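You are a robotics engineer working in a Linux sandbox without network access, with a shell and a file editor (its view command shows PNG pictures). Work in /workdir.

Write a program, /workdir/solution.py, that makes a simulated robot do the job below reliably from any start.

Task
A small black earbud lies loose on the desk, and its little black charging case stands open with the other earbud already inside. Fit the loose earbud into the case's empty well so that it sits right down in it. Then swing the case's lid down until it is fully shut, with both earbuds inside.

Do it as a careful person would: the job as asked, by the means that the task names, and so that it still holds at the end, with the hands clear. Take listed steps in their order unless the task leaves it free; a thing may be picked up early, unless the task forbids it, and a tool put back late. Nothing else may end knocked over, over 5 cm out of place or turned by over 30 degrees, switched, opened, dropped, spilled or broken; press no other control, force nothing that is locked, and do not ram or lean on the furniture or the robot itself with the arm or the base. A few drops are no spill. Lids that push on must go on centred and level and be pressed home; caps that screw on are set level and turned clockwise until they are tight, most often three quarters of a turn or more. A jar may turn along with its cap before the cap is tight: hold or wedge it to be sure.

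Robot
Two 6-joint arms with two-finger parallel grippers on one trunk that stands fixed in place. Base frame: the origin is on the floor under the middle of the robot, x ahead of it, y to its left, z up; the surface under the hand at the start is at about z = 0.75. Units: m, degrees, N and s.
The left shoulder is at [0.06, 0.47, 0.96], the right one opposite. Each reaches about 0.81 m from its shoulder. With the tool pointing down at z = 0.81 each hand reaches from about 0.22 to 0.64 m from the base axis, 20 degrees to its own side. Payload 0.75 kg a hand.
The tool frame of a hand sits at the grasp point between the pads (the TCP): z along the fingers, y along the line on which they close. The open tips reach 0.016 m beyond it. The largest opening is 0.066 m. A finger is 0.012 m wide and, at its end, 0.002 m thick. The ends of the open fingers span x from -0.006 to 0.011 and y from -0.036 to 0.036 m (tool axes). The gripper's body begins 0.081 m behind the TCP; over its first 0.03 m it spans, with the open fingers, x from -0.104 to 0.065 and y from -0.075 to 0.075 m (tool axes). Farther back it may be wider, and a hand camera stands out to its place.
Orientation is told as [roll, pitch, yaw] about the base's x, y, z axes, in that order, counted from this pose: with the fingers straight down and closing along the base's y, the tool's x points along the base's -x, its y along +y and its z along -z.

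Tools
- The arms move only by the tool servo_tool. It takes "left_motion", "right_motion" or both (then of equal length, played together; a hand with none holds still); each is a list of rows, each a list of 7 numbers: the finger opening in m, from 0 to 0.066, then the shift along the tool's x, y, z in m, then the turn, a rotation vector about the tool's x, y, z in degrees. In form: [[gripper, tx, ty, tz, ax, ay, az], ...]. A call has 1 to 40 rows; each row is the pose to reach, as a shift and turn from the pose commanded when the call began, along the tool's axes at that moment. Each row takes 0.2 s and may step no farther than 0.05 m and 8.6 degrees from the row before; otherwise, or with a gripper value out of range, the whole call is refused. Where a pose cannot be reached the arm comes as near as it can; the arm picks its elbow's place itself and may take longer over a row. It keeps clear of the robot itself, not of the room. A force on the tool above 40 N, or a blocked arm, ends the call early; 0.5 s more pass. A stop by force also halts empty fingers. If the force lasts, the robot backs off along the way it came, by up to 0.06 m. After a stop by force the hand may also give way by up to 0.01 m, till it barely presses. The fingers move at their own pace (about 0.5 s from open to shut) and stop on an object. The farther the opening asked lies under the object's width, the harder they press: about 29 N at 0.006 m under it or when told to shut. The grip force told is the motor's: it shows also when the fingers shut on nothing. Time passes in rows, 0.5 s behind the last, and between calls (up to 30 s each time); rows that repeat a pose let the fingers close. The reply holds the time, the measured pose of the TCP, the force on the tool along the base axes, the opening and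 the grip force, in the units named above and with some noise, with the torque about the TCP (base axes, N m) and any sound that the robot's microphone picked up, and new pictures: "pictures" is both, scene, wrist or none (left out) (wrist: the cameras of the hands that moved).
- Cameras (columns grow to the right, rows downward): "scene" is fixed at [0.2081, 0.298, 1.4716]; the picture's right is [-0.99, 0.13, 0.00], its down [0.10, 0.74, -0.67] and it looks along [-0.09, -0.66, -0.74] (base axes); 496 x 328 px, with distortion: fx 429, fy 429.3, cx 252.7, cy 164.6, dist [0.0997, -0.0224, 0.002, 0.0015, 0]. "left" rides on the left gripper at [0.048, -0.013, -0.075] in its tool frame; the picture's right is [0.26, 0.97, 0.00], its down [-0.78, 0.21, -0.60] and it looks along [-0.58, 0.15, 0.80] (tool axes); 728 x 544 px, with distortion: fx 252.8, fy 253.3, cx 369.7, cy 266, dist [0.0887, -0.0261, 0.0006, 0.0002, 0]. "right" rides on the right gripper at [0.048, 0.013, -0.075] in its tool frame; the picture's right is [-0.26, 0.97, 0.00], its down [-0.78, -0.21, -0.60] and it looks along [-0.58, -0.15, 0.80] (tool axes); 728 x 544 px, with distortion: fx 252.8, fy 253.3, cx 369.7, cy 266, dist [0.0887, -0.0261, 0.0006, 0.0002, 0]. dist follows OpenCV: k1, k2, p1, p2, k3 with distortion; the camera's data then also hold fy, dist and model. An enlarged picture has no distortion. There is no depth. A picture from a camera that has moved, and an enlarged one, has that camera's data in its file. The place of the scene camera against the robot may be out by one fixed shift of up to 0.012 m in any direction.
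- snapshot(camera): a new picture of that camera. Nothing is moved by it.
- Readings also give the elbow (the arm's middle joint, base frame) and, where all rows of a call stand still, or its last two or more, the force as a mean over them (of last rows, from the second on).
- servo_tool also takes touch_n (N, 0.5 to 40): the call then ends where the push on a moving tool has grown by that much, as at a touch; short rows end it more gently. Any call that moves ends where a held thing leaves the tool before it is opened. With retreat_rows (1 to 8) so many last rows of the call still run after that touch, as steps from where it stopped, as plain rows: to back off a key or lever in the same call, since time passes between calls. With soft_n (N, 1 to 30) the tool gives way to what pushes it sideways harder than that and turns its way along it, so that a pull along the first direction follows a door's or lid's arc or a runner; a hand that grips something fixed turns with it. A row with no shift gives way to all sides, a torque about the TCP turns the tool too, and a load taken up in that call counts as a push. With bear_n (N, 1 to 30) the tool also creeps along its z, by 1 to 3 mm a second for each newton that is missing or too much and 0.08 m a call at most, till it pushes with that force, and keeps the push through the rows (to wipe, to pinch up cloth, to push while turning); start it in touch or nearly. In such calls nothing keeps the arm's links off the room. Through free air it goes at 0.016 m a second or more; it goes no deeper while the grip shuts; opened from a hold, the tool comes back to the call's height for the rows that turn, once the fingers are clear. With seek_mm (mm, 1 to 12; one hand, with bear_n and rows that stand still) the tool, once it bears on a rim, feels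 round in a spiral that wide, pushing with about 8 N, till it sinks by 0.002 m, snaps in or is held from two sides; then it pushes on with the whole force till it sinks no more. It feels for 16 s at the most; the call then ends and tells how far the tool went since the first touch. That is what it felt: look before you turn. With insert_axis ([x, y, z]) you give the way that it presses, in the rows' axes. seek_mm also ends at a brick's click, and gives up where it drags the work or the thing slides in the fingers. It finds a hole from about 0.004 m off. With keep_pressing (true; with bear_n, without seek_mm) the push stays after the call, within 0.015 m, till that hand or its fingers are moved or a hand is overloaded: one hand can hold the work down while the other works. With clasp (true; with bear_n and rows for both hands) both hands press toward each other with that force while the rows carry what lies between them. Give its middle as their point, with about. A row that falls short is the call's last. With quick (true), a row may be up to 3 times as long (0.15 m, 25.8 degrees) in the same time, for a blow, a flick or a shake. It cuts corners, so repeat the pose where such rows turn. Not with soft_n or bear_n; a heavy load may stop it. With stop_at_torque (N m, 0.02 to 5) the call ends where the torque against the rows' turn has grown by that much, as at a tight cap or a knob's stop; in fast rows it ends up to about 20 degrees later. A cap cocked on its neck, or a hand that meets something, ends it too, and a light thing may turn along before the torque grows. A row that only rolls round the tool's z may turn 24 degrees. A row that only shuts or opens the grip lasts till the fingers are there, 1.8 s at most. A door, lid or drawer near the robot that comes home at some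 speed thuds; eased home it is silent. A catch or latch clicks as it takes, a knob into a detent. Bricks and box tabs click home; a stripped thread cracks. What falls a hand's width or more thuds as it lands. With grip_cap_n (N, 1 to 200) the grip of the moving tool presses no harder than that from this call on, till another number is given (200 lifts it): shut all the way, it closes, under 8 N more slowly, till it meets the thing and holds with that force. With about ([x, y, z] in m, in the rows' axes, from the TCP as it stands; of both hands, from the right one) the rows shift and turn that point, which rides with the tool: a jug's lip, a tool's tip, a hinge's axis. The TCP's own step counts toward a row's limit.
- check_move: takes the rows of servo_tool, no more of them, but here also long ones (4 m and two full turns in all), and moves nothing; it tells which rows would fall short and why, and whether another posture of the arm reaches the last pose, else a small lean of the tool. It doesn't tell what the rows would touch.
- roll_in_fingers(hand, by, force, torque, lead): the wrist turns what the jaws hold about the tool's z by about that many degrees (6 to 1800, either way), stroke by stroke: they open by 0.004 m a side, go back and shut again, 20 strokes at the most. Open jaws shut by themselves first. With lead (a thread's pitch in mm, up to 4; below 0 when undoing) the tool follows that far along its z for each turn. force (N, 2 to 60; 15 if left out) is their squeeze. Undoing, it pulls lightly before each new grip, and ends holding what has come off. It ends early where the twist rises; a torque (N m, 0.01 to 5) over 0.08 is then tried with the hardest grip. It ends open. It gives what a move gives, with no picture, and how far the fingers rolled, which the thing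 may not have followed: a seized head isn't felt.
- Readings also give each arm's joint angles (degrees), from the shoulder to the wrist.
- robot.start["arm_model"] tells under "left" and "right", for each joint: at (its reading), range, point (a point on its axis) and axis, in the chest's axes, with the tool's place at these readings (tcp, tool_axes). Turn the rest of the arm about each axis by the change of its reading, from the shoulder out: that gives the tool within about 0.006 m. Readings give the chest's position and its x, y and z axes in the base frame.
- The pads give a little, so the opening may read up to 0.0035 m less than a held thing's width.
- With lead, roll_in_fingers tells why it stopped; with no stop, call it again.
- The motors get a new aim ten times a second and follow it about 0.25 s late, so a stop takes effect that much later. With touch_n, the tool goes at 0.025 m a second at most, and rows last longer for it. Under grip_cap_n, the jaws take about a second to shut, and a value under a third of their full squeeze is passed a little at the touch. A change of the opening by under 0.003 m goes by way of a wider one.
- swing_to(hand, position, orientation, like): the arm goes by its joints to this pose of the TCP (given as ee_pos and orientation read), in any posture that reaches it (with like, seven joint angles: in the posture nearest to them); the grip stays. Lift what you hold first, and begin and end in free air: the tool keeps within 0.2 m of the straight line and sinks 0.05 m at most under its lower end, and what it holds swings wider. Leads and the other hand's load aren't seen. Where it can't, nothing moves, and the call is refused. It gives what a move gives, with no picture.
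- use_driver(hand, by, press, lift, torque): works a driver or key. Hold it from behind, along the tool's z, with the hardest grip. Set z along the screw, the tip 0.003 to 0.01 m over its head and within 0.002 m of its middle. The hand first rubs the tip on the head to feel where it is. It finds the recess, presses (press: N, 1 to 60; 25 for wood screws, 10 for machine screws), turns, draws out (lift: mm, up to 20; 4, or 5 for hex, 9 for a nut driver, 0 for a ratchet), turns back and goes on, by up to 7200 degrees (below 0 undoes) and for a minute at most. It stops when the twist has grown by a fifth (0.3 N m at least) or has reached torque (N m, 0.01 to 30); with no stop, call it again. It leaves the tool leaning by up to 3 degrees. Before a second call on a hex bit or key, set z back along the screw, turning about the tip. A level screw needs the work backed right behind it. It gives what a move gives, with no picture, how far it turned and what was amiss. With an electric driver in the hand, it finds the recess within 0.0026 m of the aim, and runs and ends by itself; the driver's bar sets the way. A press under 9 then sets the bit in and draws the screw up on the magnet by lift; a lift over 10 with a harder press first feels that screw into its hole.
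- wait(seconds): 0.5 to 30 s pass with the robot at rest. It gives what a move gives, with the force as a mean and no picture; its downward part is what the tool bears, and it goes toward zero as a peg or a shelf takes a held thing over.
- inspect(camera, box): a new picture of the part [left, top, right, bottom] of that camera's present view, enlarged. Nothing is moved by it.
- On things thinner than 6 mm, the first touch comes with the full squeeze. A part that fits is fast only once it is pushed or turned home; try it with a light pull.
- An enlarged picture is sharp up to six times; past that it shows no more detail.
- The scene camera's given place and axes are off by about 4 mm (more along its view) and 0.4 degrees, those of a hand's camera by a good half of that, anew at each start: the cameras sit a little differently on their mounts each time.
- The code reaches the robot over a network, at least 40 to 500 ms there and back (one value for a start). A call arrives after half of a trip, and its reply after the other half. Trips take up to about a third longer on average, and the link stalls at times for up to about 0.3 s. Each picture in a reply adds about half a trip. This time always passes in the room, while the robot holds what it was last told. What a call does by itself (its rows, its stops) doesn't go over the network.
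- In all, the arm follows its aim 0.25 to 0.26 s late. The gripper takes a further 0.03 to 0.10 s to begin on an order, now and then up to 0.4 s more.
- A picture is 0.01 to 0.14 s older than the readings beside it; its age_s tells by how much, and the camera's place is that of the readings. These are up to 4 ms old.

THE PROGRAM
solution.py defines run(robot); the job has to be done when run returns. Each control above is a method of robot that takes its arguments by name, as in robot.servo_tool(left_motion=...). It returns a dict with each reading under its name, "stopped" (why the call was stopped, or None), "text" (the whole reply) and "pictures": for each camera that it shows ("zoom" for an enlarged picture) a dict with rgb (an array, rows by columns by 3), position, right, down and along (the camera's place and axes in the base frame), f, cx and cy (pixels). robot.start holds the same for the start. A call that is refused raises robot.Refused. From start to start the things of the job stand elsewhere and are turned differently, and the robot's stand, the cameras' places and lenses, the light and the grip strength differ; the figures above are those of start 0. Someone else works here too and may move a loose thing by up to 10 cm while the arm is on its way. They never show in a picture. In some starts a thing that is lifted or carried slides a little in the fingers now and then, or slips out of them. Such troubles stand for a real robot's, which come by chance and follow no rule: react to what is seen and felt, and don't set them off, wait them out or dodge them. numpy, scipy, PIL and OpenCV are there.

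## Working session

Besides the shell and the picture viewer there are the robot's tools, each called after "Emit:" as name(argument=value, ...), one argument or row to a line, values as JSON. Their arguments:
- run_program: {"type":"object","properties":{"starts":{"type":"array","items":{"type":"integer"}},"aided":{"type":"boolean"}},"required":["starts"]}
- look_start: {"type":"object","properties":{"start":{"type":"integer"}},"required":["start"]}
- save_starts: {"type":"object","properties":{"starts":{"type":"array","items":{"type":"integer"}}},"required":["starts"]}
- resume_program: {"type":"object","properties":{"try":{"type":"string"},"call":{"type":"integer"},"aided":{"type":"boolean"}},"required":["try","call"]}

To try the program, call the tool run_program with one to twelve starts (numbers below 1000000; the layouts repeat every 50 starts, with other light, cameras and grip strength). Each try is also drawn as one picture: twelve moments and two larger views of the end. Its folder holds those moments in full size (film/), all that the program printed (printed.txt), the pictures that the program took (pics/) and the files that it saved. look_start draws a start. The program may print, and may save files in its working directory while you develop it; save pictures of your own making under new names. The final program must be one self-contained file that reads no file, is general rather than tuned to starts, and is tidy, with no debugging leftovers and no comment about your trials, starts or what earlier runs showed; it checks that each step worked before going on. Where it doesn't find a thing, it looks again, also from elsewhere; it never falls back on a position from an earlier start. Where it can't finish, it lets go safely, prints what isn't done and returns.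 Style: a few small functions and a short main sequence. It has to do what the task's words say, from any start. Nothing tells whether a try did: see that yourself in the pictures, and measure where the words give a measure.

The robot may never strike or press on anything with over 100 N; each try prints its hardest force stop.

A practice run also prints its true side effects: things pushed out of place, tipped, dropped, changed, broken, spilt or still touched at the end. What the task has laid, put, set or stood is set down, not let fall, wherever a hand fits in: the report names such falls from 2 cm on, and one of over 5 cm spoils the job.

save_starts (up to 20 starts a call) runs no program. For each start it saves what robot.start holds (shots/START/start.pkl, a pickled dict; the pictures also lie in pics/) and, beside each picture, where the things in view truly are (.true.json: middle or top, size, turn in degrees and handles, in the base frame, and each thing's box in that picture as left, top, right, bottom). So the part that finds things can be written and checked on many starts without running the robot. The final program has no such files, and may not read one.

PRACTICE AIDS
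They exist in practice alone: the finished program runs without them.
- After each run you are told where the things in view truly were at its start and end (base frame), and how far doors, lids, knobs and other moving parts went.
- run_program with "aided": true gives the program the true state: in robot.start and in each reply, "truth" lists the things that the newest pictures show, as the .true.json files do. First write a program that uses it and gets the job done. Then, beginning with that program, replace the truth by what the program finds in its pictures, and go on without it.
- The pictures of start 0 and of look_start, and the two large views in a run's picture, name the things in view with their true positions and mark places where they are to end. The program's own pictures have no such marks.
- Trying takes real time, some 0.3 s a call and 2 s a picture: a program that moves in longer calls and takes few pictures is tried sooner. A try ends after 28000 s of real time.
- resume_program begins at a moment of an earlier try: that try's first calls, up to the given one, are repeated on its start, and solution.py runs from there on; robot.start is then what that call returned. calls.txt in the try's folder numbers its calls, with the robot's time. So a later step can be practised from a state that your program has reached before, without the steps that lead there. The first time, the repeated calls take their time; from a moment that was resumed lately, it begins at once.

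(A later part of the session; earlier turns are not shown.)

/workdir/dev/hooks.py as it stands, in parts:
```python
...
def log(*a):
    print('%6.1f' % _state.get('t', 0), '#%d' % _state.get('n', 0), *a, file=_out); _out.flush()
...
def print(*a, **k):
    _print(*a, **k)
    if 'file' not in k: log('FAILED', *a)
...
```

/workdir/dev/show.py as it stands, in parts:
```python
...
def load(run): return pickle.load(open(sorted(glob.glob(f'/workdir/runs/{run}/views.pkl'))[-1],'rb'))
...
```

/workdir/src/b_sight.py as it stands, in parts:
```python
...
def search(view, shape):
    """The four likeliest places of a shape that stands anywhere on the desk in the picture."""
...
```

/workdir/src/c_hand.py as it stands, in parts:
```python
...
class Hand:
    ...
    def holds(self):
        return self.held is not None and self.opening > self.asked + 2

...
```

Emit:
run_program(
  starts=[222,251,253,265],
)

```text
start 222: the program ran to its end; ended at 275 s after 158 calls; force stops 0; side effects: none; picture: runs/029_start222/film.png
truly, at the start (base frame, m): left earbud middle [0.239, 0.085, 0.759], turned -1.0 degrees; left earbud well top [0.28, -0.135, 0.754], turned -88.0 degrees; earbud case lid middle [0.309, -0.15, 0.784], turned to 105.0 degrees (shut 0.0, open 105.0); left monitor middle [0.535, -0.027, 1.23], turned to -0.0 degrees (shut 0.0, open 14.0); keyboard right alt key middle [0.389, -0.01, 0.759], slid to -0.0 (shut 0.0, open 0.002); keyboard menu key middle [0.387, -0.038, 0.759], slid to -0.0 (shut 0.0, open 0.002); keyboard space key middle [0.393, 0.064, 0.759], slid to -0.0 (shut 0.0, open 0.002); upper mouse button middle [0.474, -0.408, 0.813], slid to -0.0 (shut 0.0, open 0.001); right earbud middle [0.28, -0.165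, 0.763], turned -90.0 degrees; keyboard dot key middle [0.408, -0.002, 0.759], slid to -0.0 (shut 0.0, open 0.002); keyboard comma key middle [0.409, 0.016, 0.759], slid to -0.0 (shut 0.0, open 0.002); keyboard slash key middle [0.407, -0.021, 0.759], slid to -0.0 (shut 0.0, open 0.002); keyboard keypad enter key middle [0.387, -0.209, 0.759], slid to -0.0 (shut 0.0, open 0.002); keyboard m key middle [0.41, 0.035, 0.759], slid to -0.0 (shut 0.0, open 0.002); keyboard right control key middle [0.386, -0.066, 0.759], slid to -0.0 (shut 0.0, open 0.002); keyboard n key middle [0.411, 0.053, 0.759], slid to -0.0 (shut 0.0, open 0.002)
truly, at the end (base frame, m): left earbud middle [0.273, -0.136, 0.763], turned -88.0 degrees; left earbud well top [0.275, -0.135, 0.754], turned -86.0 degrees; earbud case lid middle [0.275, -0.15, 0.777], turned to -0.0 degrees (shut 0.0, open 105.0); cord sleeve middle [0.316, 0.349, 0.758], turned -87.0 degrees; keyboard control key middle [0.4, 0.184, 0.759], slid to -0.0 (shut 0.0, open 0.002); keyboard function key middle [0.398, 0.158, 0.759], slid to -0.0 (shut 0.0, open 0.002); keyboard shift key middle [0.418, 0.176, 0.759], slid to -0.0 (shut 0.0, open 0.002); upright mouse middle [0.448, -0.395, 0.792], turned -102.0 degrees; headphone lead middle [0.403, 0.353, 0.758]; keyboard alt key middle [0.397, 0.135, 0.759], slid to -0.0 (shut 0.0, open 0.002); keyboard caps lock key middle [0.437, 0.179, 0.759], slid to -0.0 (shut 0.0, open 0.002); keyboard keypad enter key middle [0.387, -0.209, 0.759], slid to -0.0 (shut 0.0, open 0.002); keyboard z key middle [0.416, 0.146, 0.759], slid to -0.0 (shut 0.0, open 0.002); keyboard keypad dot key middle [0.379, -0.19, 0.759], slid to -0.0 (shut 0.0, open 0.002); keyboard a key middle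 [0.435, 0.154, 0.759], slid to -0.0 (shut 0.0, open 0.002); keyboard x key middle [0.415, 0.127, 0.759], slid to -0.0 (shut 0.0, open 0.002)
truly, parts that move: earbud case lid turns from 0 (shut) to 105 (open) degrees: 105 at the start, -0 to 105 on the way, -0 at the end; left monitor turns from 0 (shut) to 14 (open) degrees: -0 at the start, -0 to -0 on the way, -0 at the end; keyboard right alt key slides from 0 (shut) to 2 (open) mm: -0 at the start, -0 to -0 on the way, -0 at the end; keyboard menu key slides from 0 (shut) to 2 (open) mm: -0 at the start, -0 to -0 on the way, -0 at the end; keyboard space key slides from 0 (shut) to 2 (open) mm: -0 at the start, -0 to -0 on the way, -0 at the end; upper mouse button slides from 0 (shut) to 1 (open) mm: -0 at the start, -0 to -0 on the way, -0 at the end; keyboard dot key slides from 0 (shut) to 2 (open) mm: -0 at the start, -0 to -0 on the way, -0 at the end; keyboard comma key slides from 0 (shut) to 2 (open) mm: -0 at the start, -0 to -0 on the way, -0 at the end
Trouble: staged

start 251: the program ran to its end; ended at 778 s after 337 calls; force stops 0; side effects: none; picture: runs/029_start251/film.png
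truly, at the start (base frame, m): left earbud middle [0.313, 0.082, 0.759], turned 60.0 degrees; left earbud well top [0.28, -0.135, 0.754], turned -88.0 degrees; earbud case lid middle [0.309, -0.15, 0.784], turned to 105.0 degrees (shut 0.0, open 105.0); upper mouse button middle [0.474, -0.408, 0.813], slid to -0.0 (shut 0.0, open 0.001); keyboard keypad enter key middle [0.387, -0.209, 0.759], slid to -0.0 (shut 0.0, open 0.002); keyboard keypad dot key middle [0.379, -0.19, 0.759], slid to -0.0 (shut 0.0, open 0.002); keyboard keypad three key middle [0.397, -0.191, 0.759], slid to -0.0 (shut 0.0, open 0.002); keyboard keypad plus key middle [0.424, -0.211, 0.759], slid to -0.0 (shut 0.0, open 0.002); upright mouse middle [0.448, -0.395, 0.792], turned -102.0 degrees; keyboard keypad six key middle [0.416, -0.193, 0.759], slid to -0.0 (shut 0.0, open 0.002); keyboard keypad two key middle [0.398, -0.173, 0.759], slid to -0.0 (shut 0.0, open 0.002); keyboard keypad zero key middle [0.38, -0.163, 0.759], slid to -0.0 (shut 0.0, open 0.002); right earbud middle [0.28, -0.165, 0.763], turned -90.0 degrees; keyboard keypad nine key middle [0.434, -0.194, 0.759], slid to -0.0 (shut 0.0, open 0.002); speaker louder button middle [0.619, -0.282, 0.965], slid to -0.0 (shut 0.0, open 0.001); keyboard keypad minus key middle [0.452, -0.213, 0.759], slid to -0.0 (shut 0.0, open 0.002)
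truly, at the end (base frame, m): left earbud middle [0.277, -0.135, 0.763], turned -89.0 degrees; left earbud well top [0.278, -0.133, 0.754], turned -87.0 degrees; earbud case lid middle [0.278, -0.148, 0.777], turned to -0.0 degrees (shut 0.0, open 105.0); cord sleeve middle [0.316, 0.349, 0.758], turned -87.0 degrees; keyboard control key middle [0.4, 0.184, 0.759], slid to -0.0 (shut 0.0, open 0.002); keyboard function key middle [0.398, 0.158, 0.759], slid to -0.0 (shut 0.0, open 0.002); upright mouse middle [0.448, -0.395, 0.792], turned -102.0 degrees; keyboard keypad enter key middle [0.387, -0.209, 0.759], slid to -0.0 (shut 0.0, open 0.002); keyboard shift key middle [0.418, 0.176, 0.759], slid to -0.0 (shut 0.0, open 0.002); keyboard keypad dot key middle [0.379, -0.19, 0.759], slid to -0.0 (shut 0.0, open 0.002); keyboard alt key middle [0.397, 0.135, 0.759], slid to -0.0 (shut 0.0, open 0.002); headphone lead middle [0.403, 0.353, 0.758]; keyboard caps lock key middle [0.437, 0.179, 0.759], slid to -0.0 (shut 0.0, open 0.002); right earbud middle [0.278, -0.163, 0.763], turned -89.0 degrees; keyboard z key middle [0.416, 0.146, 0.759], slid to -0.0 (shut 0.0, open 0.002); keyboard keypad three key middle [0.397, -0.191, 0.759], slid to -0.0 (shut 0.0, open 0.002)
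truly, parts that move: earbud case lid turns from 0 (shut) to 105 (open) degrees: 105 at the start, -0 to 105 on the way, -0 at the end; upper mouse button slides from 0 (shut) to 1 (open) mm: -0 at the start, -0 to -0 on the way, -0 at the end; keyboard keypad enter key slides from 0 (shut) to 2 (open) mm: -0 at the start, -0 to -0 on the way, -0 at the end; keyboard keypad dot key slides from 0 (shut) to 2 (open) mm: -0 at the start, -0 to -0 on the way, -0 at the end; keyboard keypad three key slides from 0 (shut) to 2 (open) mm: -0 at the start, -0 to -0 on the way, -0 at the end; keyboard keypad plus key slides from 0 (shut) to 2 (open) mm: -0 at the start, -0 to -0 on the way, -0 at the end; keyboard keypad six key slides from 0 (shut) to 2 (open) mm: -0 at the start, -0 to -0 on the way, -0 at the end; keyboard keypad two key slides from 0 (shut) to 2 (open) mm: -0 at the start, -0 to -0 on the way, -0 at the end
Trouble: the earbud is not to be seen as and where it should be
Trouble: a finger has come down on something
Trouble: a finger has come down on something
Trouble: a finger has come down on something
Trouble: staged
Trouble: a finger has come down on something

start 253: the program ran to its end; ended at 279 s after 134 calls; force stops 0; side effects: none; picture: runs/029_start253/film.png
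truly, at the start (base frame, m): left earbud middle [0.271, -0.142, 0.759], turned 60.0 degrees; left earbud well top [0.28, -0.185, 0.754], turned -88.0 degrees; earbud case lid middle [0.309, -0.2, 0.784], turned to 105.0 degrees (shut 0.0, open 105.0); keyboard right alt key middle [0.389, -0.06, 0.759], slid to -0.0 (shut 0.0, open 0.002); keyboard space key middle [0.393, 0.014, 0.759], slid to -0.0 (shut 0.0, open 0.002); keyboard menu key middle [0.387, -0.088, 0.759], slid to -0.0 (shut 0.0, open 0.002); keyboard comma key middle [0.409, -0.034, 0.759], slid to -0.0 (shut 0.0, open 0.002); keyboard dot key middle [0.408, -0.052, 0.759], slid to -0.0 (shut 0.0, open 0.002); keyboard m key middle [0.41, -0.015, 0.759], slid to -0.0 (shut 0.0, open 0.002); keyboard slash key middle [0.407, -0.071, 0.759], slid to -0.0 (shut 0.0, open 0.002); keyboard n key middle [0.411, 0.003, 0.759], slid to -0.0 (shut 0.0, open 0.002); keyboard right control key middle [0.386, -0.116, 0.759], slid to -0.0 (shut 0.0, open 0.002); keyboard b key middle [0.412, 0.022, 0.759], slid to -0.0 (shut 0.0, open 0.002); keyboard right shift key middle [0.405, -0.105, 0.759], slid to -0.0 (shut 0.0, open 0.002); keyboard l key middle [0.427, -0.044, 0.759], slid to -0.0 (shut 0.0, open 0.002); keyboard k key middle [0.428, -0.025, 0.759], slid to -0.0 (shut 0.0, open 0.002)
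truly, at the end (base frame, m): left earbud middle [0.279, -0.185, 0.763], turned -89.0 degrees; left earbud well top [0.279, -0.184, 0.754], turned -87.0 degrees; earbud case lid middle [0.28, -0.199, 0.777], turned to -0.0 degrees (shut 0.0, open 105.0); cord sleeve middle [0.316, 0.299, 0.758], turned -87.0 degrees; keyboard keypad enter key middle [0.387, -0.259, 0.759], slid to -0.0 (shut 0.0, open 0.002); right earbud middle [0.28, -0.213, 0.763], turned -89.0 degrees; headphone lead middle [0.403, 0.303, 0.758]; keyboard keypad dot key middle [0.379, -0.24, 0.759], slid to -0.0 (shut 0.0, open 0.002); keyboard keypad three key middle [0.397, -0.241, 0.759], slid to -0.0 (shut 0.0, open 0.002); earbud case middle [0.28, -0.199, 0.759], turned -89.0 degrees; keyboard keypad plus key middle [0.424, -0.261, 0.759], slid to -0.0 (shut 0.0, open 0.002); keyboard keypad zero key middle [0.38, -0.213, 0.759], slid to -0.0 (shut 0.0, open 0.002); keyboard keypad six key middle [0.416, -0.243, 0.759], slid to -0.0 (shut 0.0, open 0.002); keyboard keypad two key middle [0.398, -0.223, 0.759], slid to -0.0 (shut 0.0, open 0.002); keyboard control key middle [0.4, 0.134, 0.759], slid to -0.0 (shut 0.0, open 0.002); keyboard keypad five key middle [0.417, -0.224, 0.759], slid to -0.0 (shut 0.0, open 0.002)
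truly, parts that move: earbud case lid turns from 0 (shut) to 105 (open) degrees: 105 at the start, -0 to 105 on the way, -0 at the end; keyboard right alt key slides from 0 (shut) to 2 (open) mm: -0 at the start, -0 to -0 on the way, -0 at the end; keyboard space key slides from 0 (shut) to 2 (open) mm: -0 at the start, -0 to -0 on the way, -0 at the end; keyboard menu key slides from 0 (shut) to 2 (open) mm: -0 at the start, -0 to -0 on the way, -0 at the end; keyboard comma key slides from 0 (shut) to 2 (open) mm: -0 at the start, -0 to -0 on the way, -0 at the end; keyboard dot key slides from 0 (shut) to 2 (open) mm: -0 at the start, -0 to -0 on the way, -0 at the end; keyboard m key slides from 0 (shut) to 2 (open) mm: -0 at the start, -0 to -0 on the way, -0 at the end; keyboard slash key slides from 0 (shut) to 2 (open) mm: -0 at the start, -0 to -0 on the way, -0 at the end
Trouble: staged

start 265: the program ran to its end; ended at 720 s after 294 calls; force stops 0; side effects: earbud left on the floor; earbud left was dropped, not set down; picture: runs/029_start265/film.png
truly, at the start (base frame, m): left earbud middle [0.322, -0.104, 0.759], turned -1.0 degrees; left earbud well top [0.28, -0.135, 0.754], turned -88.0 degrees; earbud case lid middle [0.309, -0.15, 0.784], turned to 105.0 degrees (shut 0.0, open 105.0); keyboard menu key middle [0.387, -0.038, 0.759], slid to -0.0 (shut 0.0, open 0.002); keyboard right control key middle [0.386, -0.066, 0.759], slid to -0.0 (shut 0.0, open 0.002); keyboard right alt key middle [0.389, -0.01, 0.759], slid to -0.0 (shut 0.0, open 0.002); keyboard left arrow key middle [0.384, -0.093, 0.759], slid to -0.0 (shut 0.0, open 0.002); earbud case middle [0.28, -0.15, 0.759], turned -90.0 degrees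; keyboard right shift key middle [0.405, -0.055, 0.759], slid to -0.0 (shut 0.0, open 0.002); keyboard down arrow key middle [0.383, -0.112, 0.759], slid to -0.0 (shut 0.0, open 0.002); right earbud middle [0.28, -0.165, 0.763], turned -90.0 degrees; keyboard slash key middle [0.407, -0.021, 0.759], slid to -0.0 (shut 0.0, open 0.002); keyboard dot key middle [0.408, -0.002, 0.759], slid to -0.0 (shut 0.0, open 0.002); keyboard right arrow key middle [0.382, -0.13, 0.759], slid to -0.0 (shut 0.0, open 0.002); keyboard comma key middle [0.409, 0.016, 0.759], slid to -0.0 (shut 0.0, open 0.002); keyboard up arrow key middle [0.402, -0.113, 0.759], slid to -0.0 (shut 0.0, open 0.002)
truly, at the end (base frame, m): left earbud middle [0.054, -0.747, 0.014], turned 46.0 degrees; left earbud well top [0.28, -0.135, 0.754], turned -88.0 degrees; earbud case lid middle [0.309, -0.15, 0.784], turned to 105.0 degrees (shut 0.0, open 105.0); left monitor power button middle [0.493, -0.266, 1.101], slid to -0.0 (shut 0.0, open 0.002); cord sleeve middle [0.316, 0.349, 0.758], turned -87.0 degrees; keyboard control key middle [0.4, 0.184, 0.759], slid to -0.0 (shut 0.0, open 0.002); upper mouse button middle [0.474, -0.408, 0.813], slid to -0.0 (shut 0.0, open 0.001); keyboard function key middle [0.398, 0.158, 0.759], slid to -0.0 (shut 0.0, open 0.002); keyboard shift key middle [0.418, 0.176, 0.759], slid to -0.0 (shut 0.0, open 0.002); upright mouse middle [0.448, -0.395, 0.792], turned -102.0 degrees; keyboard alt key middle [0.397, 0.135, 0.759], slid to -0.0 (shut 0.0, open 0.002); keyboard keypad enter key middle [0.387, -0.209, 0.759], slid to -0.0 (shut 0.0, open 0.002); headphone lead middle [0.403, 0.353, 0.758]; keyboard caps lock key middle [0.437, 0.179, 0.759], slid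 to -0.0 (shut 0.0, open 0.002); keyboard z key middle [0.416, 0.146, 0.759], slid to -0.0 (shut 0.0, open 0.002); keyboard keypad dot key middle [0.379, -0.19, 0.759], slid to -0.0 (shut 0.0, open 0.002)
truly, parts that move: earbud case lid turns from 0 (shut) to 105 (open) degrees: 105 at the start, 105 to 105 on the way, 105 at the end; keyboard menu key slides from 0 (shut) to 2 (open) mm: -0 at the start, -0 to -0 on the way, -0 at the end; keyboard right control key slides from 0 (shut) to 2 (open) mm: -0 at the start, -0 to -0 on the way, -0 at the end; keyboard right alt key slides from 0 (shut) to 2 (open) mm: -0 at the start, -0 to -0 on the way, -0 at the end; keyboard left arrow key slides from 0 (shut) to 2 (open) mm: -0 at the start, -0 to -0 on the way, -0 at the end; keyboard right shift key slides from 0 (shut) to 2 (open) mm: -0 at the start, -0 to -0 on the way, -0 at the end; keyboard down arrow key slides from 0 (shut) to 2 (open) mm: -0 at the start, -0 to -0 on the way, -0 at the end; keyboard slash key slides from 0 (shut) to 2 (open) mm: -0 at the start, -0 to -0 on the way, -0 at the end
Trouble: staged
Trouble: the earbud is not to be found
Trouble: the earbud is not to be found
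Trouble: the earbud is not to be found
Trouble: the earbud is not to be found
Trouble: the earbud is not to be found
Trouble: the earbud is not to be found
Not done: the earbud is not in its well and the lid is not shut
```

```bash
cd /workdir; grep -n "" runs/029_start265/log.txt | sed -n '/opening 9.7/,$p' | head -75 | cut -c1-175 | sed 's/^[0-9]*: *//' | grep -v 'locate v[0-9]* 6' | sed 's/vs guess.*//' | head -62
```

```text
70.2 #37 opening 9.7 -> 22.599999999999998 32.8 [324.5 -107.1 753.1 | yaw 43.7 tilt 12.2]
72.5 #38 move r [324.5 -107.1 765.1 | yaw 43.7 tilt 12.2] d 12.0 err [-0.47 -1.07 -4.25] [-0.2   0.22  0.01] F [9.1, 13.0, -3.5]
72.5 #39 locate v27 3 share 0.97 [324.3 -108.0 755.0 | -0.4 0.2 -1.3] 
72.5 #39 held [-0.7 -0.1 6.1 | -64.4 156.0 -6.7]
72.5 #40 check 4 rows every row is in reach
75.6 #41 move r [324.7 -107.5 777.2 | yaw 43.6 tilt 12.4] d 16.1 err [-1.01 -1.69 -2.33] [-0.29  0.2   0.09] F [1.6, 1.7, -2.8]
77.9 #42 move r [325.0 -93.1 777.2 | yaw 43.7 tilt 12.8] d 16.3 err [ 0.47  0.99 -0.32] [ 0.  -0.   0.1] F [7.4, 10.2, -2.1]
80.4 #43 move r [300.8 -52.2 769.0 | yaw 43.8 tilt 12.8] d 47.6 err [ 0.77 -0.56  0.67] [ 0. -0. -0.] F [-5.3, -8.2, -1.9]
85.1 #44 move r [300.9 -53.0 769.0 | yaw -46.3 tilt 12.0] d 1.0 err [-0.37  1.02  0.93] [ 0.23 -0.25 -0.09] F [4.1, 8.2, -1.8]
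85.1 #45 locate v28 3 share 0.95 [300.0 -51.6 764.0 | 0.3 0.2 -91.4] 
85.1 #45 held [-0.6 -0.1 6.0 | -64.6 156.1 -6.6]
88.0 #46 move r [300.9 -53.1 763.0 | yaw -46.3 tilt 11.8] d 7.1 err [-0.08 -0.44  0.45] [-0.21  0.01  0.17] F [-2.5, -2.5, -2.9]
90.3 #47 move r [300.9 -53.1 750.5 | yaw -46.3 tilt 11.8] d 13.0 err [1.61 1.48 1.79] [ 0.41 -0.21 -0.05] F [5.1, 7.5, -0.3]
92.2 #48 opening 30.599999999999998 -> 30.900000000000002 0.0 [302.4 -52.0 752.2 | yaw -46.3 tilt 11.9]
94.9 #49 move r [302.4 -52.0 812.2 | yaw -46.3 tilt 11.9] d 60.0 err [-0.51 -0.61 -0.7 ] [ 0.  -0.   0.1] F [1.7, 3.5, -0.7]
98.4 #50 move r [300.7 -138.1 805.1 | yaw -1.2 tilt 6.0] d 85.7 err [0.66 1.95 0.62] [ 0.13 -0.05 -0.15] F [-3.1, -4.1, -2.8]
98.4 #52 locate v30 3 share 0.36 [280.4 -135.2 797.0 | 2.0 -33.9 -83.8] 
98.4 #52 in well None
103.5 #53 move r [270.0 -30.0 900.0 | yaw 0.0 tilt 15.0] d 145.5 err [ 0.07 -1.02  1.14] [-0.02 -0.08  0.14] F [-6.3, -10.2, -2.9]
104.7 #54 opening 66 -> 65.5 0.0 [270.2 -30.8 901.3 | yaw 0.1 tilt 14.8]
104.7 #55 locate v31 4 share 0.77 [270.5 -30.7 901.6 | 0.1 -165.1 0.0] 
104.7 #56 search v32 3 2.8s 0.84 [304.9 -55.1 750.0 | -0.0 -0.0 -90.0] 0.57 [304.9 -54.8 750.0 | 0.0 0.0 180.0] 0.57 [211.0 -86.5 750.0 | 0.0 0.0 90.0] 0.57 [297.5 -54.8 7
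104.7 #56 locate v33 3 share 0.94 [306.7 -55.2 746.8 | -0.4 -1.0 -91.4] 
104.7 #56 locate v34 3 share 0.58 [306.5 -56.3 744.5 | -7.7 -3.1 177.0] 
104.7 #56 locate v35 3 share 0.68 [211.5 -83.8 758.5 | 5.3 2.1 89.9] 
104.7 #56 locate v36 3 share 0.55 [298.1 -54.8 749.0 | -2.9 -3.4 89.5] 
104.7 #57 locate v37 3 share 0.99 [307.0 -55.6 745.3 | -0.2 -0.7 -92.2] 
112.0 #58 opening 26.0 -> 25.7 0.1 [270.4 -29.8 902.3 | yaw 0.2 tilt 15.1]
112.0 #59 check 2 rows every row is in reach
113.6 #60 opening 24.0 -> 24.400000000000002 0.0 [270.9 -29.3 901.9 | yaw 0.1 tilt 15.0]
116.8 #61 move r [306.3 -54.4 811.0 | yaw -2.2 tilt 6.0] d 100.8 err [ 1.09  0.12 -0.69] [-0.04 -0.04 -0.21] F [-0.7, -1.1, -1.6]
116.8 #62 locate v38 3 share 0.99 [305.6 -51.9 745.8 | 0.6 0.4 -91.6] 
119.7 #63 move r [305.4 -52.5 766.8 | yaw -1.6 tilt 6.0] d 43.7 err [-0.24  0.55  0.87] [ 0.04  0.02 -0.1 ] F [-1.1, -2.1, 0.1]
119.7 #64 locate v39 3 share 0.98 [304.5 -52.4 746.0 | 0.4 0.1 -91.4] 
122.6 #65 move r [304.4 -52.6 752.1 | yaw -1.4 tilt 6.0] d 15.9 err [-0.5   0.31  1.1 ] [ 0.05  0.05 -0.11] F [4.4, 7.6, -0.3]
122.6 #66 locate v40 3 share 0.98 [304.2 -52.5 745.8 | -0.1 0.1 -91.4] 
124.5 #67 opening 9.7 -> 15.0 20.0 [303.8 -52.3 753.1 | yaw -1.5 tilt 6.0]
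126.8 #68 move r [303.8 -52.3 765.1 | yaw -1.5 tilt 6.0] d 12.0 err [-0.63 -0.11 -1.89] [0.  0.1 0.1] F [0.9, 3.9, -1.5]
126.8 #69 locate v41 3 share 0.96 [303.8 -52.6 756.3 | -0.1 0.5 -91.2] 
126.8 #69 held [-1.0 -0.1 7.1 | -124.2 124.7 -6.3]
129.9 #70 move r [295.3 -89.9 779.0 | yaw -1.5 tilt 6.1] d 41.3 err [ 0.92 -0.69 -0.94] [ 0.25 -0.14  0.04] F [5.1, 6.3, -2.2]
132.2 #71 move r [295.2 -89.9 779.0 | yaw -1.0 tilt 5.7] d 1.5 err [ 0.11 -1.67  0.45] [-0.38  0.19  0.02] F [-4.2, -6.2, -2.5]
132.2 #72 locate v42 3 share 0.98 [295.7 -91.6 769.8 | -0.4 -0.1 -91.0] 
132.2 #72 held [-1.2 -0.1 9.7 | -124.4 124.5 -6.4]
135.7 #74 move r [280.2 -101.7 781.9 | yaw -0.7 tilt 5.7] d 18.7 err [-0.33  2.6   0.36] [ 0.33 -0.21 -0.15] F [3.4, 5.4, -1.8]
138.2 #75 move r [279.8 -136.6 781.9 | yaw -0.7 tilt 5.7] d 37.6 err [-0.57  1.39  0.27] [ 0.14 -0.12  0.27] F [4.8, 7.4, -1.7]
138.2 #77 locate v45 3 share 0.98 [279.8 -135.3 770.8 | 0.4 -0.0 -90.4] 
138.2 #77 held [-1.5 -0.0 11.6 | -124.2 124.5 -6.9]
138.2 #77 off [-1.8 -0.7 20.5 | 0.2 0.2 0.2]
141.6 #78 move r [280.2 -137.0 773.9 | yaw -0.7 tilt 6.0] d 8.7 err [-1.13 -1.82  0.83] [-0.32  0.11  0.14] F [-2.7, -3.8, -1.4]
141.6 #80 locate v47 3 share 0.94 [279.6 -138.6 763.4 | -0.1 0.1 -90.6] 
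141.6 #80 held [-1.4 -0.0 11.5 | -124.2 124.5 -7.0]
141.6 #80 off [1.4 -0.8 13.4 | -0.1 -0.0 -0.0]
145.2 #81 move r [280.2 -137.1 773.5 | yaw -0.7 tilt 6.1] d 2.2 err [-0.26 -1.54 -0.76] [-0.25  0.09  0.1 ] F [-0.9, -3.2, -1.9]
145.2 #83 locate v49 3 share 0.94 [280.3 -138.7 761.5 | -0.3 -0.1 -90.5] 
145.2 #83 held [-1.4 -0.0 11.5 | -124.2 124.5 -7.0]
145.2 #83 off [1.7 0.1 11.4 | -0.1 -0.3 0.0]
148.7 #84 move r [280.0 -137.0 773.7 | yaw -0.7 tilt 6.1] d 1.7 err [0.64 0.5  0.33] [ 0.11  0.07 -0.29] F [1.4, 3.7, -1.2]
148.7 #86 locate v51 3 share 0.96 [281.3 -136.5 762.4 | 0.1 0.1 -90.9] 
148.7 #86 held [-1.5 -0.0 11.6 | -124.2 124.5 -7.1]
148.7 #86 off [-0.5 1.0 12.3 | -0.0 0.1 -0.3]
152.0 #87 move r [280.0 -136.9 761.7 | yaw -0.7 tilt 6.1] d 12.4 err [ 0.3  -0.16  0.47] [-0.19  0.12 -0.03] F [-2.5, -2.8, -2.3]
```

```bash
cd /workdir; grep -B7 "FAILED Trouble: a finger" runs/029_start251/log.txt | cut -c8-150 | sed 's/vs guess.*//' | head -34; grep -B9 "FAILED Trouble: the earbud is not" runs/029_start251/log.txt | cut -c8-150
```

```text
#48 opening 24.0 -> 24.400000000000002 0.0 [270.1 -29.6 898.9 | yaw -0.2 tilt 15.2]
#50 move r [253.9 73.0 814.3 | yaw 155.4 tilt 6.0] d 133.9 err [ 1.15  0.2  -1.96] [-0.2  -0.02 -0.06] F [2.3, 7.2, -1.7]
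#51 locate v46 3 share 0.93 [254.4 79.6 749.9 | 0.0 -1.2 64.6] 
#52 move r [253.5 79.0 770.8 | yaw 154.6 tilt 6.0] d 42.2 err [1.36 0.84 1.27] [-0.07 -0.48  0.04] F [4.5, 15.6, -0.2]
#53 locate v47 3 share 0.98 [252.5 78.7 749.5 | -0.4 -0.6 64.6] 
#54 move r [252.1 78.7 755.4 | yaw 154.6 tilt 6.0] d 16.5 err [1.68 0.1  4.07] [ 0.27 -0.02 -0.06] F [-4.7, -17.6, 0.5]
#55 locate v48 3 share 0.95 [252.3 78.8 749.2 | -0.2 -0.4 64.6] 
#55 FAILED Trouble: a finger has come down on something

#89 locate v69 3 share 0.97 [250.0 73.0 749.3 | -0.0 -0.0 64.2] 
#90 move r [250.0 73.0 755.3 | yaw 154.2 tilt 6.0] d 3.9 err [-1.37 -2.57 -4.56] [-0.59  0.23  0.07] F [2.3, 5.0, -4.2]
#91 locate v70 3 share 0.97 [249.5 71.9 749.3 | -0.0 -0.1 64.2] 
#92 move r [249.5 71.8 755.3 | yaw 154.2 tilt 6.0] d 5.6 err [0.22 0.17 2.89] [ 0.01 -0.02 -0.04] F [0.0, -0.4, -1.5]
#93 locate v71 3 share 0.94 [249.3 72.1 749.5 | -0.0 0.2 64.3] 
#94 move r [249.4 72.1 755.5 | yaw 154.3 tilt 6.0] d 3.1 err [-0.07  2.25  4.42] [ 0.6  -0.02 -0.09] F [-0.8, -5.9, -0.5]
#95 locate v72 3 share 0.93 [249.4 72.0 749.1 | -0.0 0.1 64.3] 
#95 FAILED Trouble: a finger has come down on something

#127 locate v92 3 share 0.96 [249.2 71.5 749.3 | 0.0 -0.0 64.3] 
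#128 move r [249.2 71.5 770.3 | yaw 154.3 tilt 6.0] d 5.5 err [-0.18 -2.55 -1.51] [-0.75  0.14  0.07] F [0.9, 0.9, -3.4]
#129 locate v93 3 share 0.97 [249.3 71.4 749.6 | 0.1 0.2 64.4] 
#130 move r [249.4 71.5 770.6 | yaw 154.4 tilt 6.0] d 4.1 err [-0.28  0.8   0.15] [ 0.12 -0.04 -0.05] F [1.3, 4.9, -3.0]
#131 locate v94 3 share 0.95 [249.4 71.7 749.3 | 0.1 0.0 64.3] 
#132 move r [249.5 71.6 755.3 | yaw 154.3 tilt 6.0] d 15.6 err [ 0.48  5.04 11.1 ] [ 1.56 -0.45  0.18] F [-1.6, -11.6, -0.3]
#133 locate v95 3 share 0.95 [249.3 71.6 749.2 | -0.1 -0.1 64.3] 
#133 FAILED Trouble: a finger has come down on something

#249 locate v156 3 share 0.97 [247.4 69.4 749.3 | -0.0 0.0 64.3] 
#250 move r [247.4 69.4 770.3 | yaw 154.3 tilt 6.0] d 3.4 err [-0.45 -0.42 -2.63] [-0.06 -0.07 -0.14] F [7.7, 24.5, -3.8]
#251 locate v157 3 share 0.96 [247.4 69.2 749.2 | -0.0 0.0 64.3] 
#252 move r [247.4 69.2 770.2 | yaw 154.3 tilt 6.0] d 3.7 err [-0.78  1.65  0.16] [0.13 0.06 0.18] F [6.7, 22.3, -3.6]
#253 locate v158 3 share 0.95 [247.4 69.5 749.1 | 0.0 -0.2 64.2] 
#254 move r [247.4 69.4 755.1 | yaw 154.2 tilt 6.0] d 15.2 err [-0.08  2.68  9.82] [ 0.99 -0.19  0.09] F [2.8, 10.8, 0.3]
#255 locate v159 3 share 0.96 [247.4 69.5 749.1 | 0.0 -0.0 64.3] 
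#22 opening 26.0 -> 26.0 0.0 [269.3 39.6 898.8 | yaw 2.7 tilt 24.9]
#23 check 3 rows every row is in reach
#23 other grip right ('[315.0 72.2 750.4 | yaw -76.0 tilt 12.0]', 'room 143.7')
#24 opening 32.04163056034261 -> 32.300000000000004 0.1 [269.2 39.5 898.8 | yaw 2.7 tilt 24.9]
#25 move r [315.0 72.2 810.4 | yaw -76.0 tilt 12.0] d 104.7 err [ 1.06  0.53 -0.15] [ 0.11 -0.09 -0.29] F [8.4, 15.6, 0.5]
#26 locate v29 3 share 0.94 [313.2 75.5 746.9 | -0.2 0.8 58.1] vs guess [1.8 3.2 2.5 | 0.2 0.8 -0.9]
#27 move r [313.8 76.1 767.9 | yaw -76.9 tilt 12.0] d 42.5 err [-0.04 -0.11  1.24] [-0.09 -0.02  0.24] F [-1.0, -1.3, -0.5]
#28 locate v30 3 share 0.04 [310.2 77.5 753.5 | -1.0 4.3 66.2] vs guess [-0.7 3.8 6.6 | 1.1 4.0 8.1]
#29 locate v31 3 share 0.25 [318.2 92.2 792.7 | 8.9 23.0 80.2] vs guess [16.1 4.8 45.8 | 17.5 14.6 22.9]
#29 FAILED Trouble: the earbud is not to be seen as and where it should be
```

```bash
cd /workdir; sed -n '/#87 move/,/#112 /p' runs/029_start265/log.txt | cut -c1-165 | grep -v 'locate v[0-9]* [46]' | sed 's/vs guess.*//' | head -40; ls runs/029_start265; sed -n 86,106p runs/029_start265/calls.txt | cut -c1-200
```

```text
 152.0 #87 move r [280.0 -136.9 761.7 | yaw -0.7 tilt 6.1] d 12.4 err [ 0.3  -0.16  0.47] [-0.19  0.12 -0.03] F [-2.5, -2.8, -2.3]
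 152.0 #89 locate v53 3 share 0.95 [280.8 -137.0 751.1 | -0.2 0.1 -90.5] 
 152.0 #89 held [-1.4 0.0 11.5 | -124.1 124.7 -7.2]
 152.0 #89 off [-0.2 0.7 1.0 | -0.2 -0.0 -0.0]
 152.0 #89 FAILED Trouble: staged
 156.5 #91 move r [280.0 -137.0 773.7 | yaw -0.7 tilt 6.1] d 11.3 err [ 0.12  0.12 -1.15] [-0.06  0.16 -0.06] F [0.0, 1.5, -1.8]
 158.8 #92 move r [280.2 -137.1 773.5 | yaw -0.7 tilt 6.1] d 1.0 err [0.1  0.47 1.71] [ 0.37 -0.09  0.03] F [-4.5, -7.3, -1.0]
 161.0 #93 move r [280.2 -137.0 773.9 | yaw -0.7 tilt 6.0] d 1.4 err [ 0.07 -0.13 -0.17] [-0.05  0.11  0.13] F [3.2, 4.9, -1.6]
 163.3 #94 move r [279.8 -136.6 781.9 | yaw -0.7 tilt 5.7] d 8.2 err [-0.52 -0.36 -0.01] [-0.11  0.01  0.02] F [-3.7, -5.4, -1.8]
 165.7 #95 move r [280.2 -101.7 781.9 | yaw -0.7 tilt 5.7] d 35.4 err [ 0.4  -0.5  -0.41] [-0.21  0.01  0.03] F [0.1, 2.2, -2.1]
 168.0 #96 move r [295.2 -89.9 779.0 | yaw -1.0 tilt 5.7] d 19.3 err [ 0.89 -1.22  0.32] [ 0.03 -0.05 -0.12] F [-4.3, -5.5, -2.2]
 170.2 #97 move r [295.3 -89.9 779.0 | yaw -1.5 tilt 6.1] d 1.5 err [-0.14  0.2  -0.22] [ 0.16  0.03 -0.13] F [2.2, 3.3, -1.1]
 172.7 #98 move r [303.8 -52.3 765.1 | yaw -1.5 tilt 6.0] d 40.8 err [ 1.21  1.17 -0.8 ] [-0.19 -0.02 -0.27] F [6.4, 9.8, -1.3]
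 175.0 #99 move r [304.0 -52.4 767.4 | yaw -1.8 tilt 6.1] d 3.4 err [-0.15 -0.08  1.05] [-0.02 -0.12 -0.05] F [-0.5, -1.1, -1.3]
 176.8 #100 STOPPED stopped in row 6 (right hand): the held thing left the tool; the commanded pose is now the measured one | t: 176.8 / left_ee_pos: [0.3018, 0.251,
 179.5 #101 move r [304.3 -51.2 818.6 | yaw -1.8 tilt 6.0] d 60.0 err [ 0.16 -1.4  -5.08] [-0.59  0.12  0.07] F [7.9, 11.1, -1.3]
 184.2 #102 move r [300.0 -330.0 970.0 | yaw 0.0 tilt 0.0] d 318.5 err [-2.17  0.88  1.22] [ 0.68 -0.1  -0.4 ] F [3.9, 4.1, 3.4]
 187.5 #104 move l [300.0 250.0 970.0 | yaw 0.0 tilt 0.0] d 1.2 err [-0.73  0.89 -2.4 ] [ 0.3  0.1 -0.1] F [1.1, -2.3, -0.8]
 191.0 #105 move r [270.0 -190.0 900.0 | yaw 0.0 tilt 15.0] d 158.7 err [-0.25 -2.17  0.66] [-0.24 -0.01  0.05] F [-7.0, -8.1, -3.2]
 192.4 #106 SOUND heard: thud, thud, thud | 'thud, thud, thud'
 192.4 #106 opening 66 -> 65.9 0.0 [270.0 -192.0 900.8 | yaw 0.0 tilt 14.9]
 192.4 #108 search v55 5 2.4s 0.53 [280.8 -156.0 750.0 | -0.0 -0.0 -90.0] 0.50 [281.0 -155.2 750.0 | 0.0 0.0 90.0] 0.39 [230.5 -276.0 750.0 | 0.0 0.0 90.0] 0.37 [230
 201.9 #110 move r [302.7 -140.6 805.1 | yaw -1.1 tilt 6.0] d 113.2 err [-0.94 -0.34 -1.2 ] [-0.13  0.15  0.34] F [-2.7, -3.3, -0.3]
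 201.9 #112 locate v62 3 share 0.27 [281.9 -136.2 770.2 | 13.3 -26.8 -86.5] 
calls.txt
film
film.png
log.txt
moves.pkl
pics
printed.txt
solution.py
views.pkl
86 149.4 s inspect
87 152.0 s servo_tool
88 152.2 s inspect
89 152.8 s inspect
90 154.2 s servo_tool
91 156.5 s servo_tool
92 158.8 s servo_tool
93 161.0 s servo_tool
94 163.3 s servo_tool
95 165.7 s servo_tool
96 168.0 s servo_tool
97 170.2 s servo_tool
98 172.7 s servo_tool
99 175.0 s servo_tool
100 176.8 s servo_tool
101 179.5 s servo_tool
102 184.2 s servo_tool
103 185.3 s servo_tool
104 187.5 s servo_tool
105 191.0 s servo_tool
106 192.4 s servo_tool
```

View /workdir/runs/029_start265/film.png

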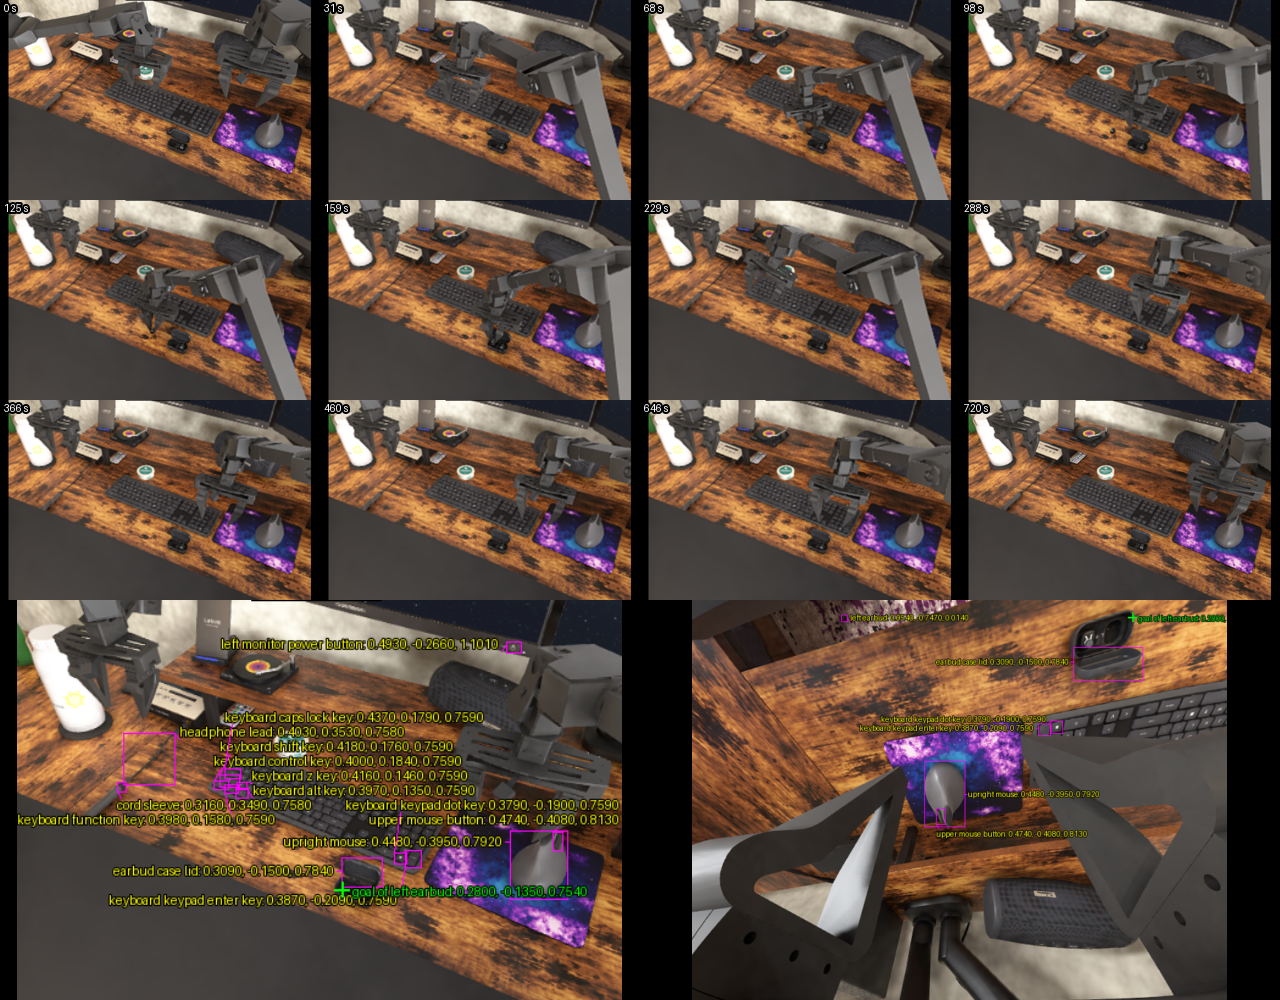

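```bash
cd /workdir; grep '#100 STOPPED' runs/029_start265/log.txt | grep -o 'right_opening[^/]*'; grep -o 'right_opening[^/]*' runs/029_start265/log.txt | head -3; cat > /tmp/d.py <<'E'
import glob,re,numpy as np
n=0;runs=0
for f in sorted(glob.glob('runs/0[12]*/log.txt')):
    L=open(f).read().split('\n'); seq=[]; holds=[]
    for l in L:
        m=re.search(r'opening 9.7 -> (\S+) (\S+)',l)
        if m: seq=[]; holds.append((float(m.group(1)),float(m.group(2)),seq))
        m=re.search(r'#\d+ held \[(\S+) (\S+) (\S+) \|',l)
        if m: seq.append([float(x) for x in m.groups()])
    runs+=bool(holds)
    for o,F,s in holds:
        if not s: continue
        n+=1; s=np.array(s)
        if np.ptp(s[:,2])>1.3 or np.ptp(s[:,0])>1.3: print(f[5:18],'open %.1f F %.0f'%(o,F),'z',*s[:7,2],'x',*s[:7,0])
print(n,'holds in',runs,'runs')
E
python3 /tmp/d.py
```

```text
right_opening: 0.0092 
right_opening: 0.0092 
027_start122/ open 17.1 F 23 z 4.8 7.0 x 0.1 0.2
028_start205/ open 16.6 F 23 z 5.4 9.8 x -1.1 -0.9
028_start222/ open 17.3 F 18 z 5.0 6.9 x -0.5 -1.0
029_start222/ open 22.4 F 26 z 6.5 9.9 x -1.4 -3.2
029_start265/ open 15.0 F 20 z 7.1 9.7 11.6 11.5 11.5 11.6 11.5 x -1.0 -1.2 -1.5 -1.4 -1.4 -1.5 -1.4
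44 holds in 25 runs
```

```bash
cd /workdir; cat > /tmp/d.py <<'E'
import pickle,re,sys,numpy as np
np.set_printoptions(precision=2,suppress=True,linewidth=200,sign=' ')
M=pickle.load(open(f'runs/{sys.argv[1]}/moves.pkl','rb'))
a,b=float(sys.argv[2]),float(sys.argv[3])
for m in M:
    if m['side']=='right' and a<=m['t']<=b:
        print('%.0f'%m['t'],'q',m['b'][1:3].round(0),'dq',(m['b']-m['start'])[:3],'err',(m['got']-m['b'])[:3],'fr',m['friction'][:3],'dz/dq',m['J'][2,:3].round(1))
E
grep -n "FAILED" runs/029_start251/log.txt | cut -c1-60; python3 /tmp/d.py 029_start251 105 330 | head -60
```

```text
52:  76.3 #29 FAILED Trouble: the earbud is not to be seen a
85: 144.5 #55 FAILED Trouble: a finger has come down on some
132: 235.3 #95 FAILED Trouble: a finger has come down on som
177: 321.5 #133 FAILED Trouble: a finger has come down on so
269: 468.6 #203 FAILED Trouble: staged
327: 598.6 #255 FAILED Trouble: a finger has come down on so
113 q [ 27.  98.] dq [ 3.8  13.86 -3.26] err [ 0.05  0.25 -0.2 ] fr [ 0.15  0.2   0.2 ] dz/dq [ 0.  -7.2 -3.9]
119 q [ 39.  61.] dq [  7.8   10.92 -37.03] err [-0.02  0.17 -0.04] fr [ 0.16  0.16  0.19] dz/dq [ 0.  -8.6 -4.5]
137 q [ 59.  38.] dq [ 14.11  19.91 -22.72] err [-0.07  0.61 -0.81] fr [ 0.17  0.08  0.11] dz/dq [  0. -10.  -5.]
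141 q [ 63.  38.] dq [ 0.29  4.45 -0.74] err [ 0.07  0.27 -0.74] fr [ 0.15  0.03  0.03] dz/dq [  0.  -10.1  -5. ]
144 q [ 64.  39.] dq [ 0.08  1.29  0.66] err [-0.18 -0.51  0.23] fr [ 0.19  0.11  0.  ] dz/dq [  0.  -10.1  -5. ]
150 q [ 60.  36.] dq [-0.   -3.99 -3.69] err [ 0.    0.78  0.63] fr [ 0.19  0.19  0.08] dz/dq [  0. -10.  -5.]
158 q [-12. 117.] dq [-41.53 -72.33  81.18] err [-0.43 -0.48  0.19] fr [ 0.11  0.11  0.04] dz/dq [ 0.  -4.9 -5. ]
166 q [  13.  103.] dq [ 15.9   25.58 -14.95] err [-0.15 -0.48  0.3 ] fr [ 0.14  0.19  0.1 ] dz/dq [ 0.  -6.2 -4. ]
179 q [ 27.  99.] dq [ 3.78 14.3  -3.76] err [-0.02 -0.08 -0.14] fr [ 0.14  0.21  0.07] dz/dq [ 0.  -7.2 -3.9]
185 q [ 39.  61.] dq [  7.76  11.58 -37.75] err [ 0.05  0.1  -0.46] fr [ 0.13  0.18  0.  ] dz/dq [ 0.  -8.6 -4.5]
203 q [ 58.  40.] dq [ 14.05  19.09 -20.63] err [-0.06  0.11 -0.25] fr [ 0.14  0.16  0.02] dz/dq [  0. -10.  -5.]
207 q [ 62.  40.] dq [ 0.27  4.88 -1.15] err [ 0.02  0.06 -0.18] fr [ 0.14  0.15  0.  ] dz/dq [  0.  -10.1  -4.9]
210 q [ 63.  41.] dq [ 0.14  1.45  0.2 ] err [-0.08  0.04  0.09] fr [ 0.16  0.14  0.  ] dz/dq [  0.  -10.   -4.9]
214 q [ 63.  42.] dq [ 0.04  0.18 -0.55] err [ 0.03  0.27 -0.26] fr [ 0.15  0.09  0.  ] dz/dq [  0.  -10.   -4.9]
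217 q [ 62.  44.] dq [-0.06 -0.68  1.15] err [ 0.01  0.68 -0.43] fr [ 0.15  0.17  0.08] dz/dq [  0.  -10.   -4.9]
221 q [ 62.  44.] dq [-0.13 -0.2  -0.58] err [ 0.04  0.06 -0.01] fr [ 0.16  0.18  0.08] dz/dq [  0.  -10.   -4.9]
225 q [ 61.  44.] dq [-0.14  0.04 -0.23] err [-0.02  0.34 -0.25] fr [ 0.16  0.15  0.03] dz/dq [  0.  -10.   -4.9]
228 q [ 61.  44.] dq [-0.15  0.12 -0.72] err [ 0.04  0.27  0.38] fr [ 0.17  0.09  0.1 ] dz/dq [ 0.  -9.9 -4.8]
232 q [ 61.  45.] dq [-0.12 -0.25 -0.4 ] err [-0.01 -0.21 -0.15] fr [ 0.16  0.05  0.07] dz/dq [  0.  -10.   -4.9]
235 q [ 61.  45.] dq [-0.15  0.79 -1.04] err [ 0.01 -0.42 -0.07] fr [ 0.17  0.13  0.06] dz/dq [  0.  -10.   -4.9]
241 q [ 56.  42.] dq [-0.   -4.34 -3.12] err [ 0.03 -0.53  1.31] fr [ 0.17  0.05  0.14] dz/dq [  0.  -10.   -5.1]
249 q [-12. 118.] dq [-41.96 -68.02  74.62] err [-0.5  -0.38  0.2 ] fr [ 0.09  0.    0.1 ] dz/dq [ 0.  -4.9 -5. ]
256 q [  13.  103.] dq [ 16.    25.49 -14.94] err [-0.19 -0.68  0.25] fr [ 0.12  0.08  0.15] dz/dq [ 0.  -6.2 -4.1]
268 q [ 27.  99.] dq [ 3.79 14.53 -3.59] err [-0.13  0.1  -0.42] fr [ 0.15  0.06  0.07] dz/dq [ 0.  -7.2 -3.9]
275 q [ 39.  61.] dq [  7.87  11.49 -37.6 ] err [-0.13  0.13 -0.07] fr [ 0.18  0.03  0.06] dz/dq [ 0.  -8.6 -4.5]
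293 q [ 56.  43.] dq [ 14.39  17.61 -17.98] err [ 0.05  0.48 -1.19] fr [ 0.17  0.    0.14] dz/dq [ 0.  -9.9 -5. ]
297 q [ 61.  43.] dq [ 0.07  4.41 -0.01] err [-0.13 -0.01  0.11] fr [ 0.18  0.    0.16] dz/dq [  0.  -10.   -4.9]
300 q [ 60.  44.] dq [ 0.28  0.09 -0.15] err [ 0.05  0.33 -0.24] fr [ 0.17  0.    0.11] dz/dq [  0.  -10.   -4.9]
304 q [ 60.  44.] dq [-0.11 -0.02 -0.44] err [-0.03  0.59  0.07] fr [ 0.16  0.02  0.12] dz/dq [ 0.  -9.9 -4.8]
307 q [ 60.  44.] dq [-0.07 -0.07 -1.05] err [-0.05  0.59 -0.  ] fr [ 0.15  0.09  0.12] dz/dq [ 0.  -9.9 -4.9]
311 q [ 60.  44.] dq [-0.07  0.07 -1.28] err [-0.01  0.34  0.24] fr [ 0.15  0.03  0.17] dz/dq [ 0.  -9.9 -4.9]
314 q [ 60.  45.] dq [-0.08 -0.03 -0.82] err [-0.02  0.25 -0.16] fr [ 0.15  0.05  0.14] dz/dq [ 0.  -9.9 -4.9]
318 q [ 60.  45.] dq [-0.15  0.36 -1.04] err [ 0.05  0.07 -0.17] fr [ 0.16  0.03  0.1 ] dz/dq [  0.  -10.   -4.9]
322 q [ 61.  45.] dq [-0.17  1.73 -0.41] err [ 0.08 -1.4   0.59] fr [ 0.17  0.11  0.18] dz/dq [  0. -10.  -5.]
327 q [ 56.  42.] dq [-0.   -4.14 -3.54] err [-0.    0.6   0.27] fr [ 0.17  0.19  0.24] dz/dq [  0.  -10.   -5.1]
```

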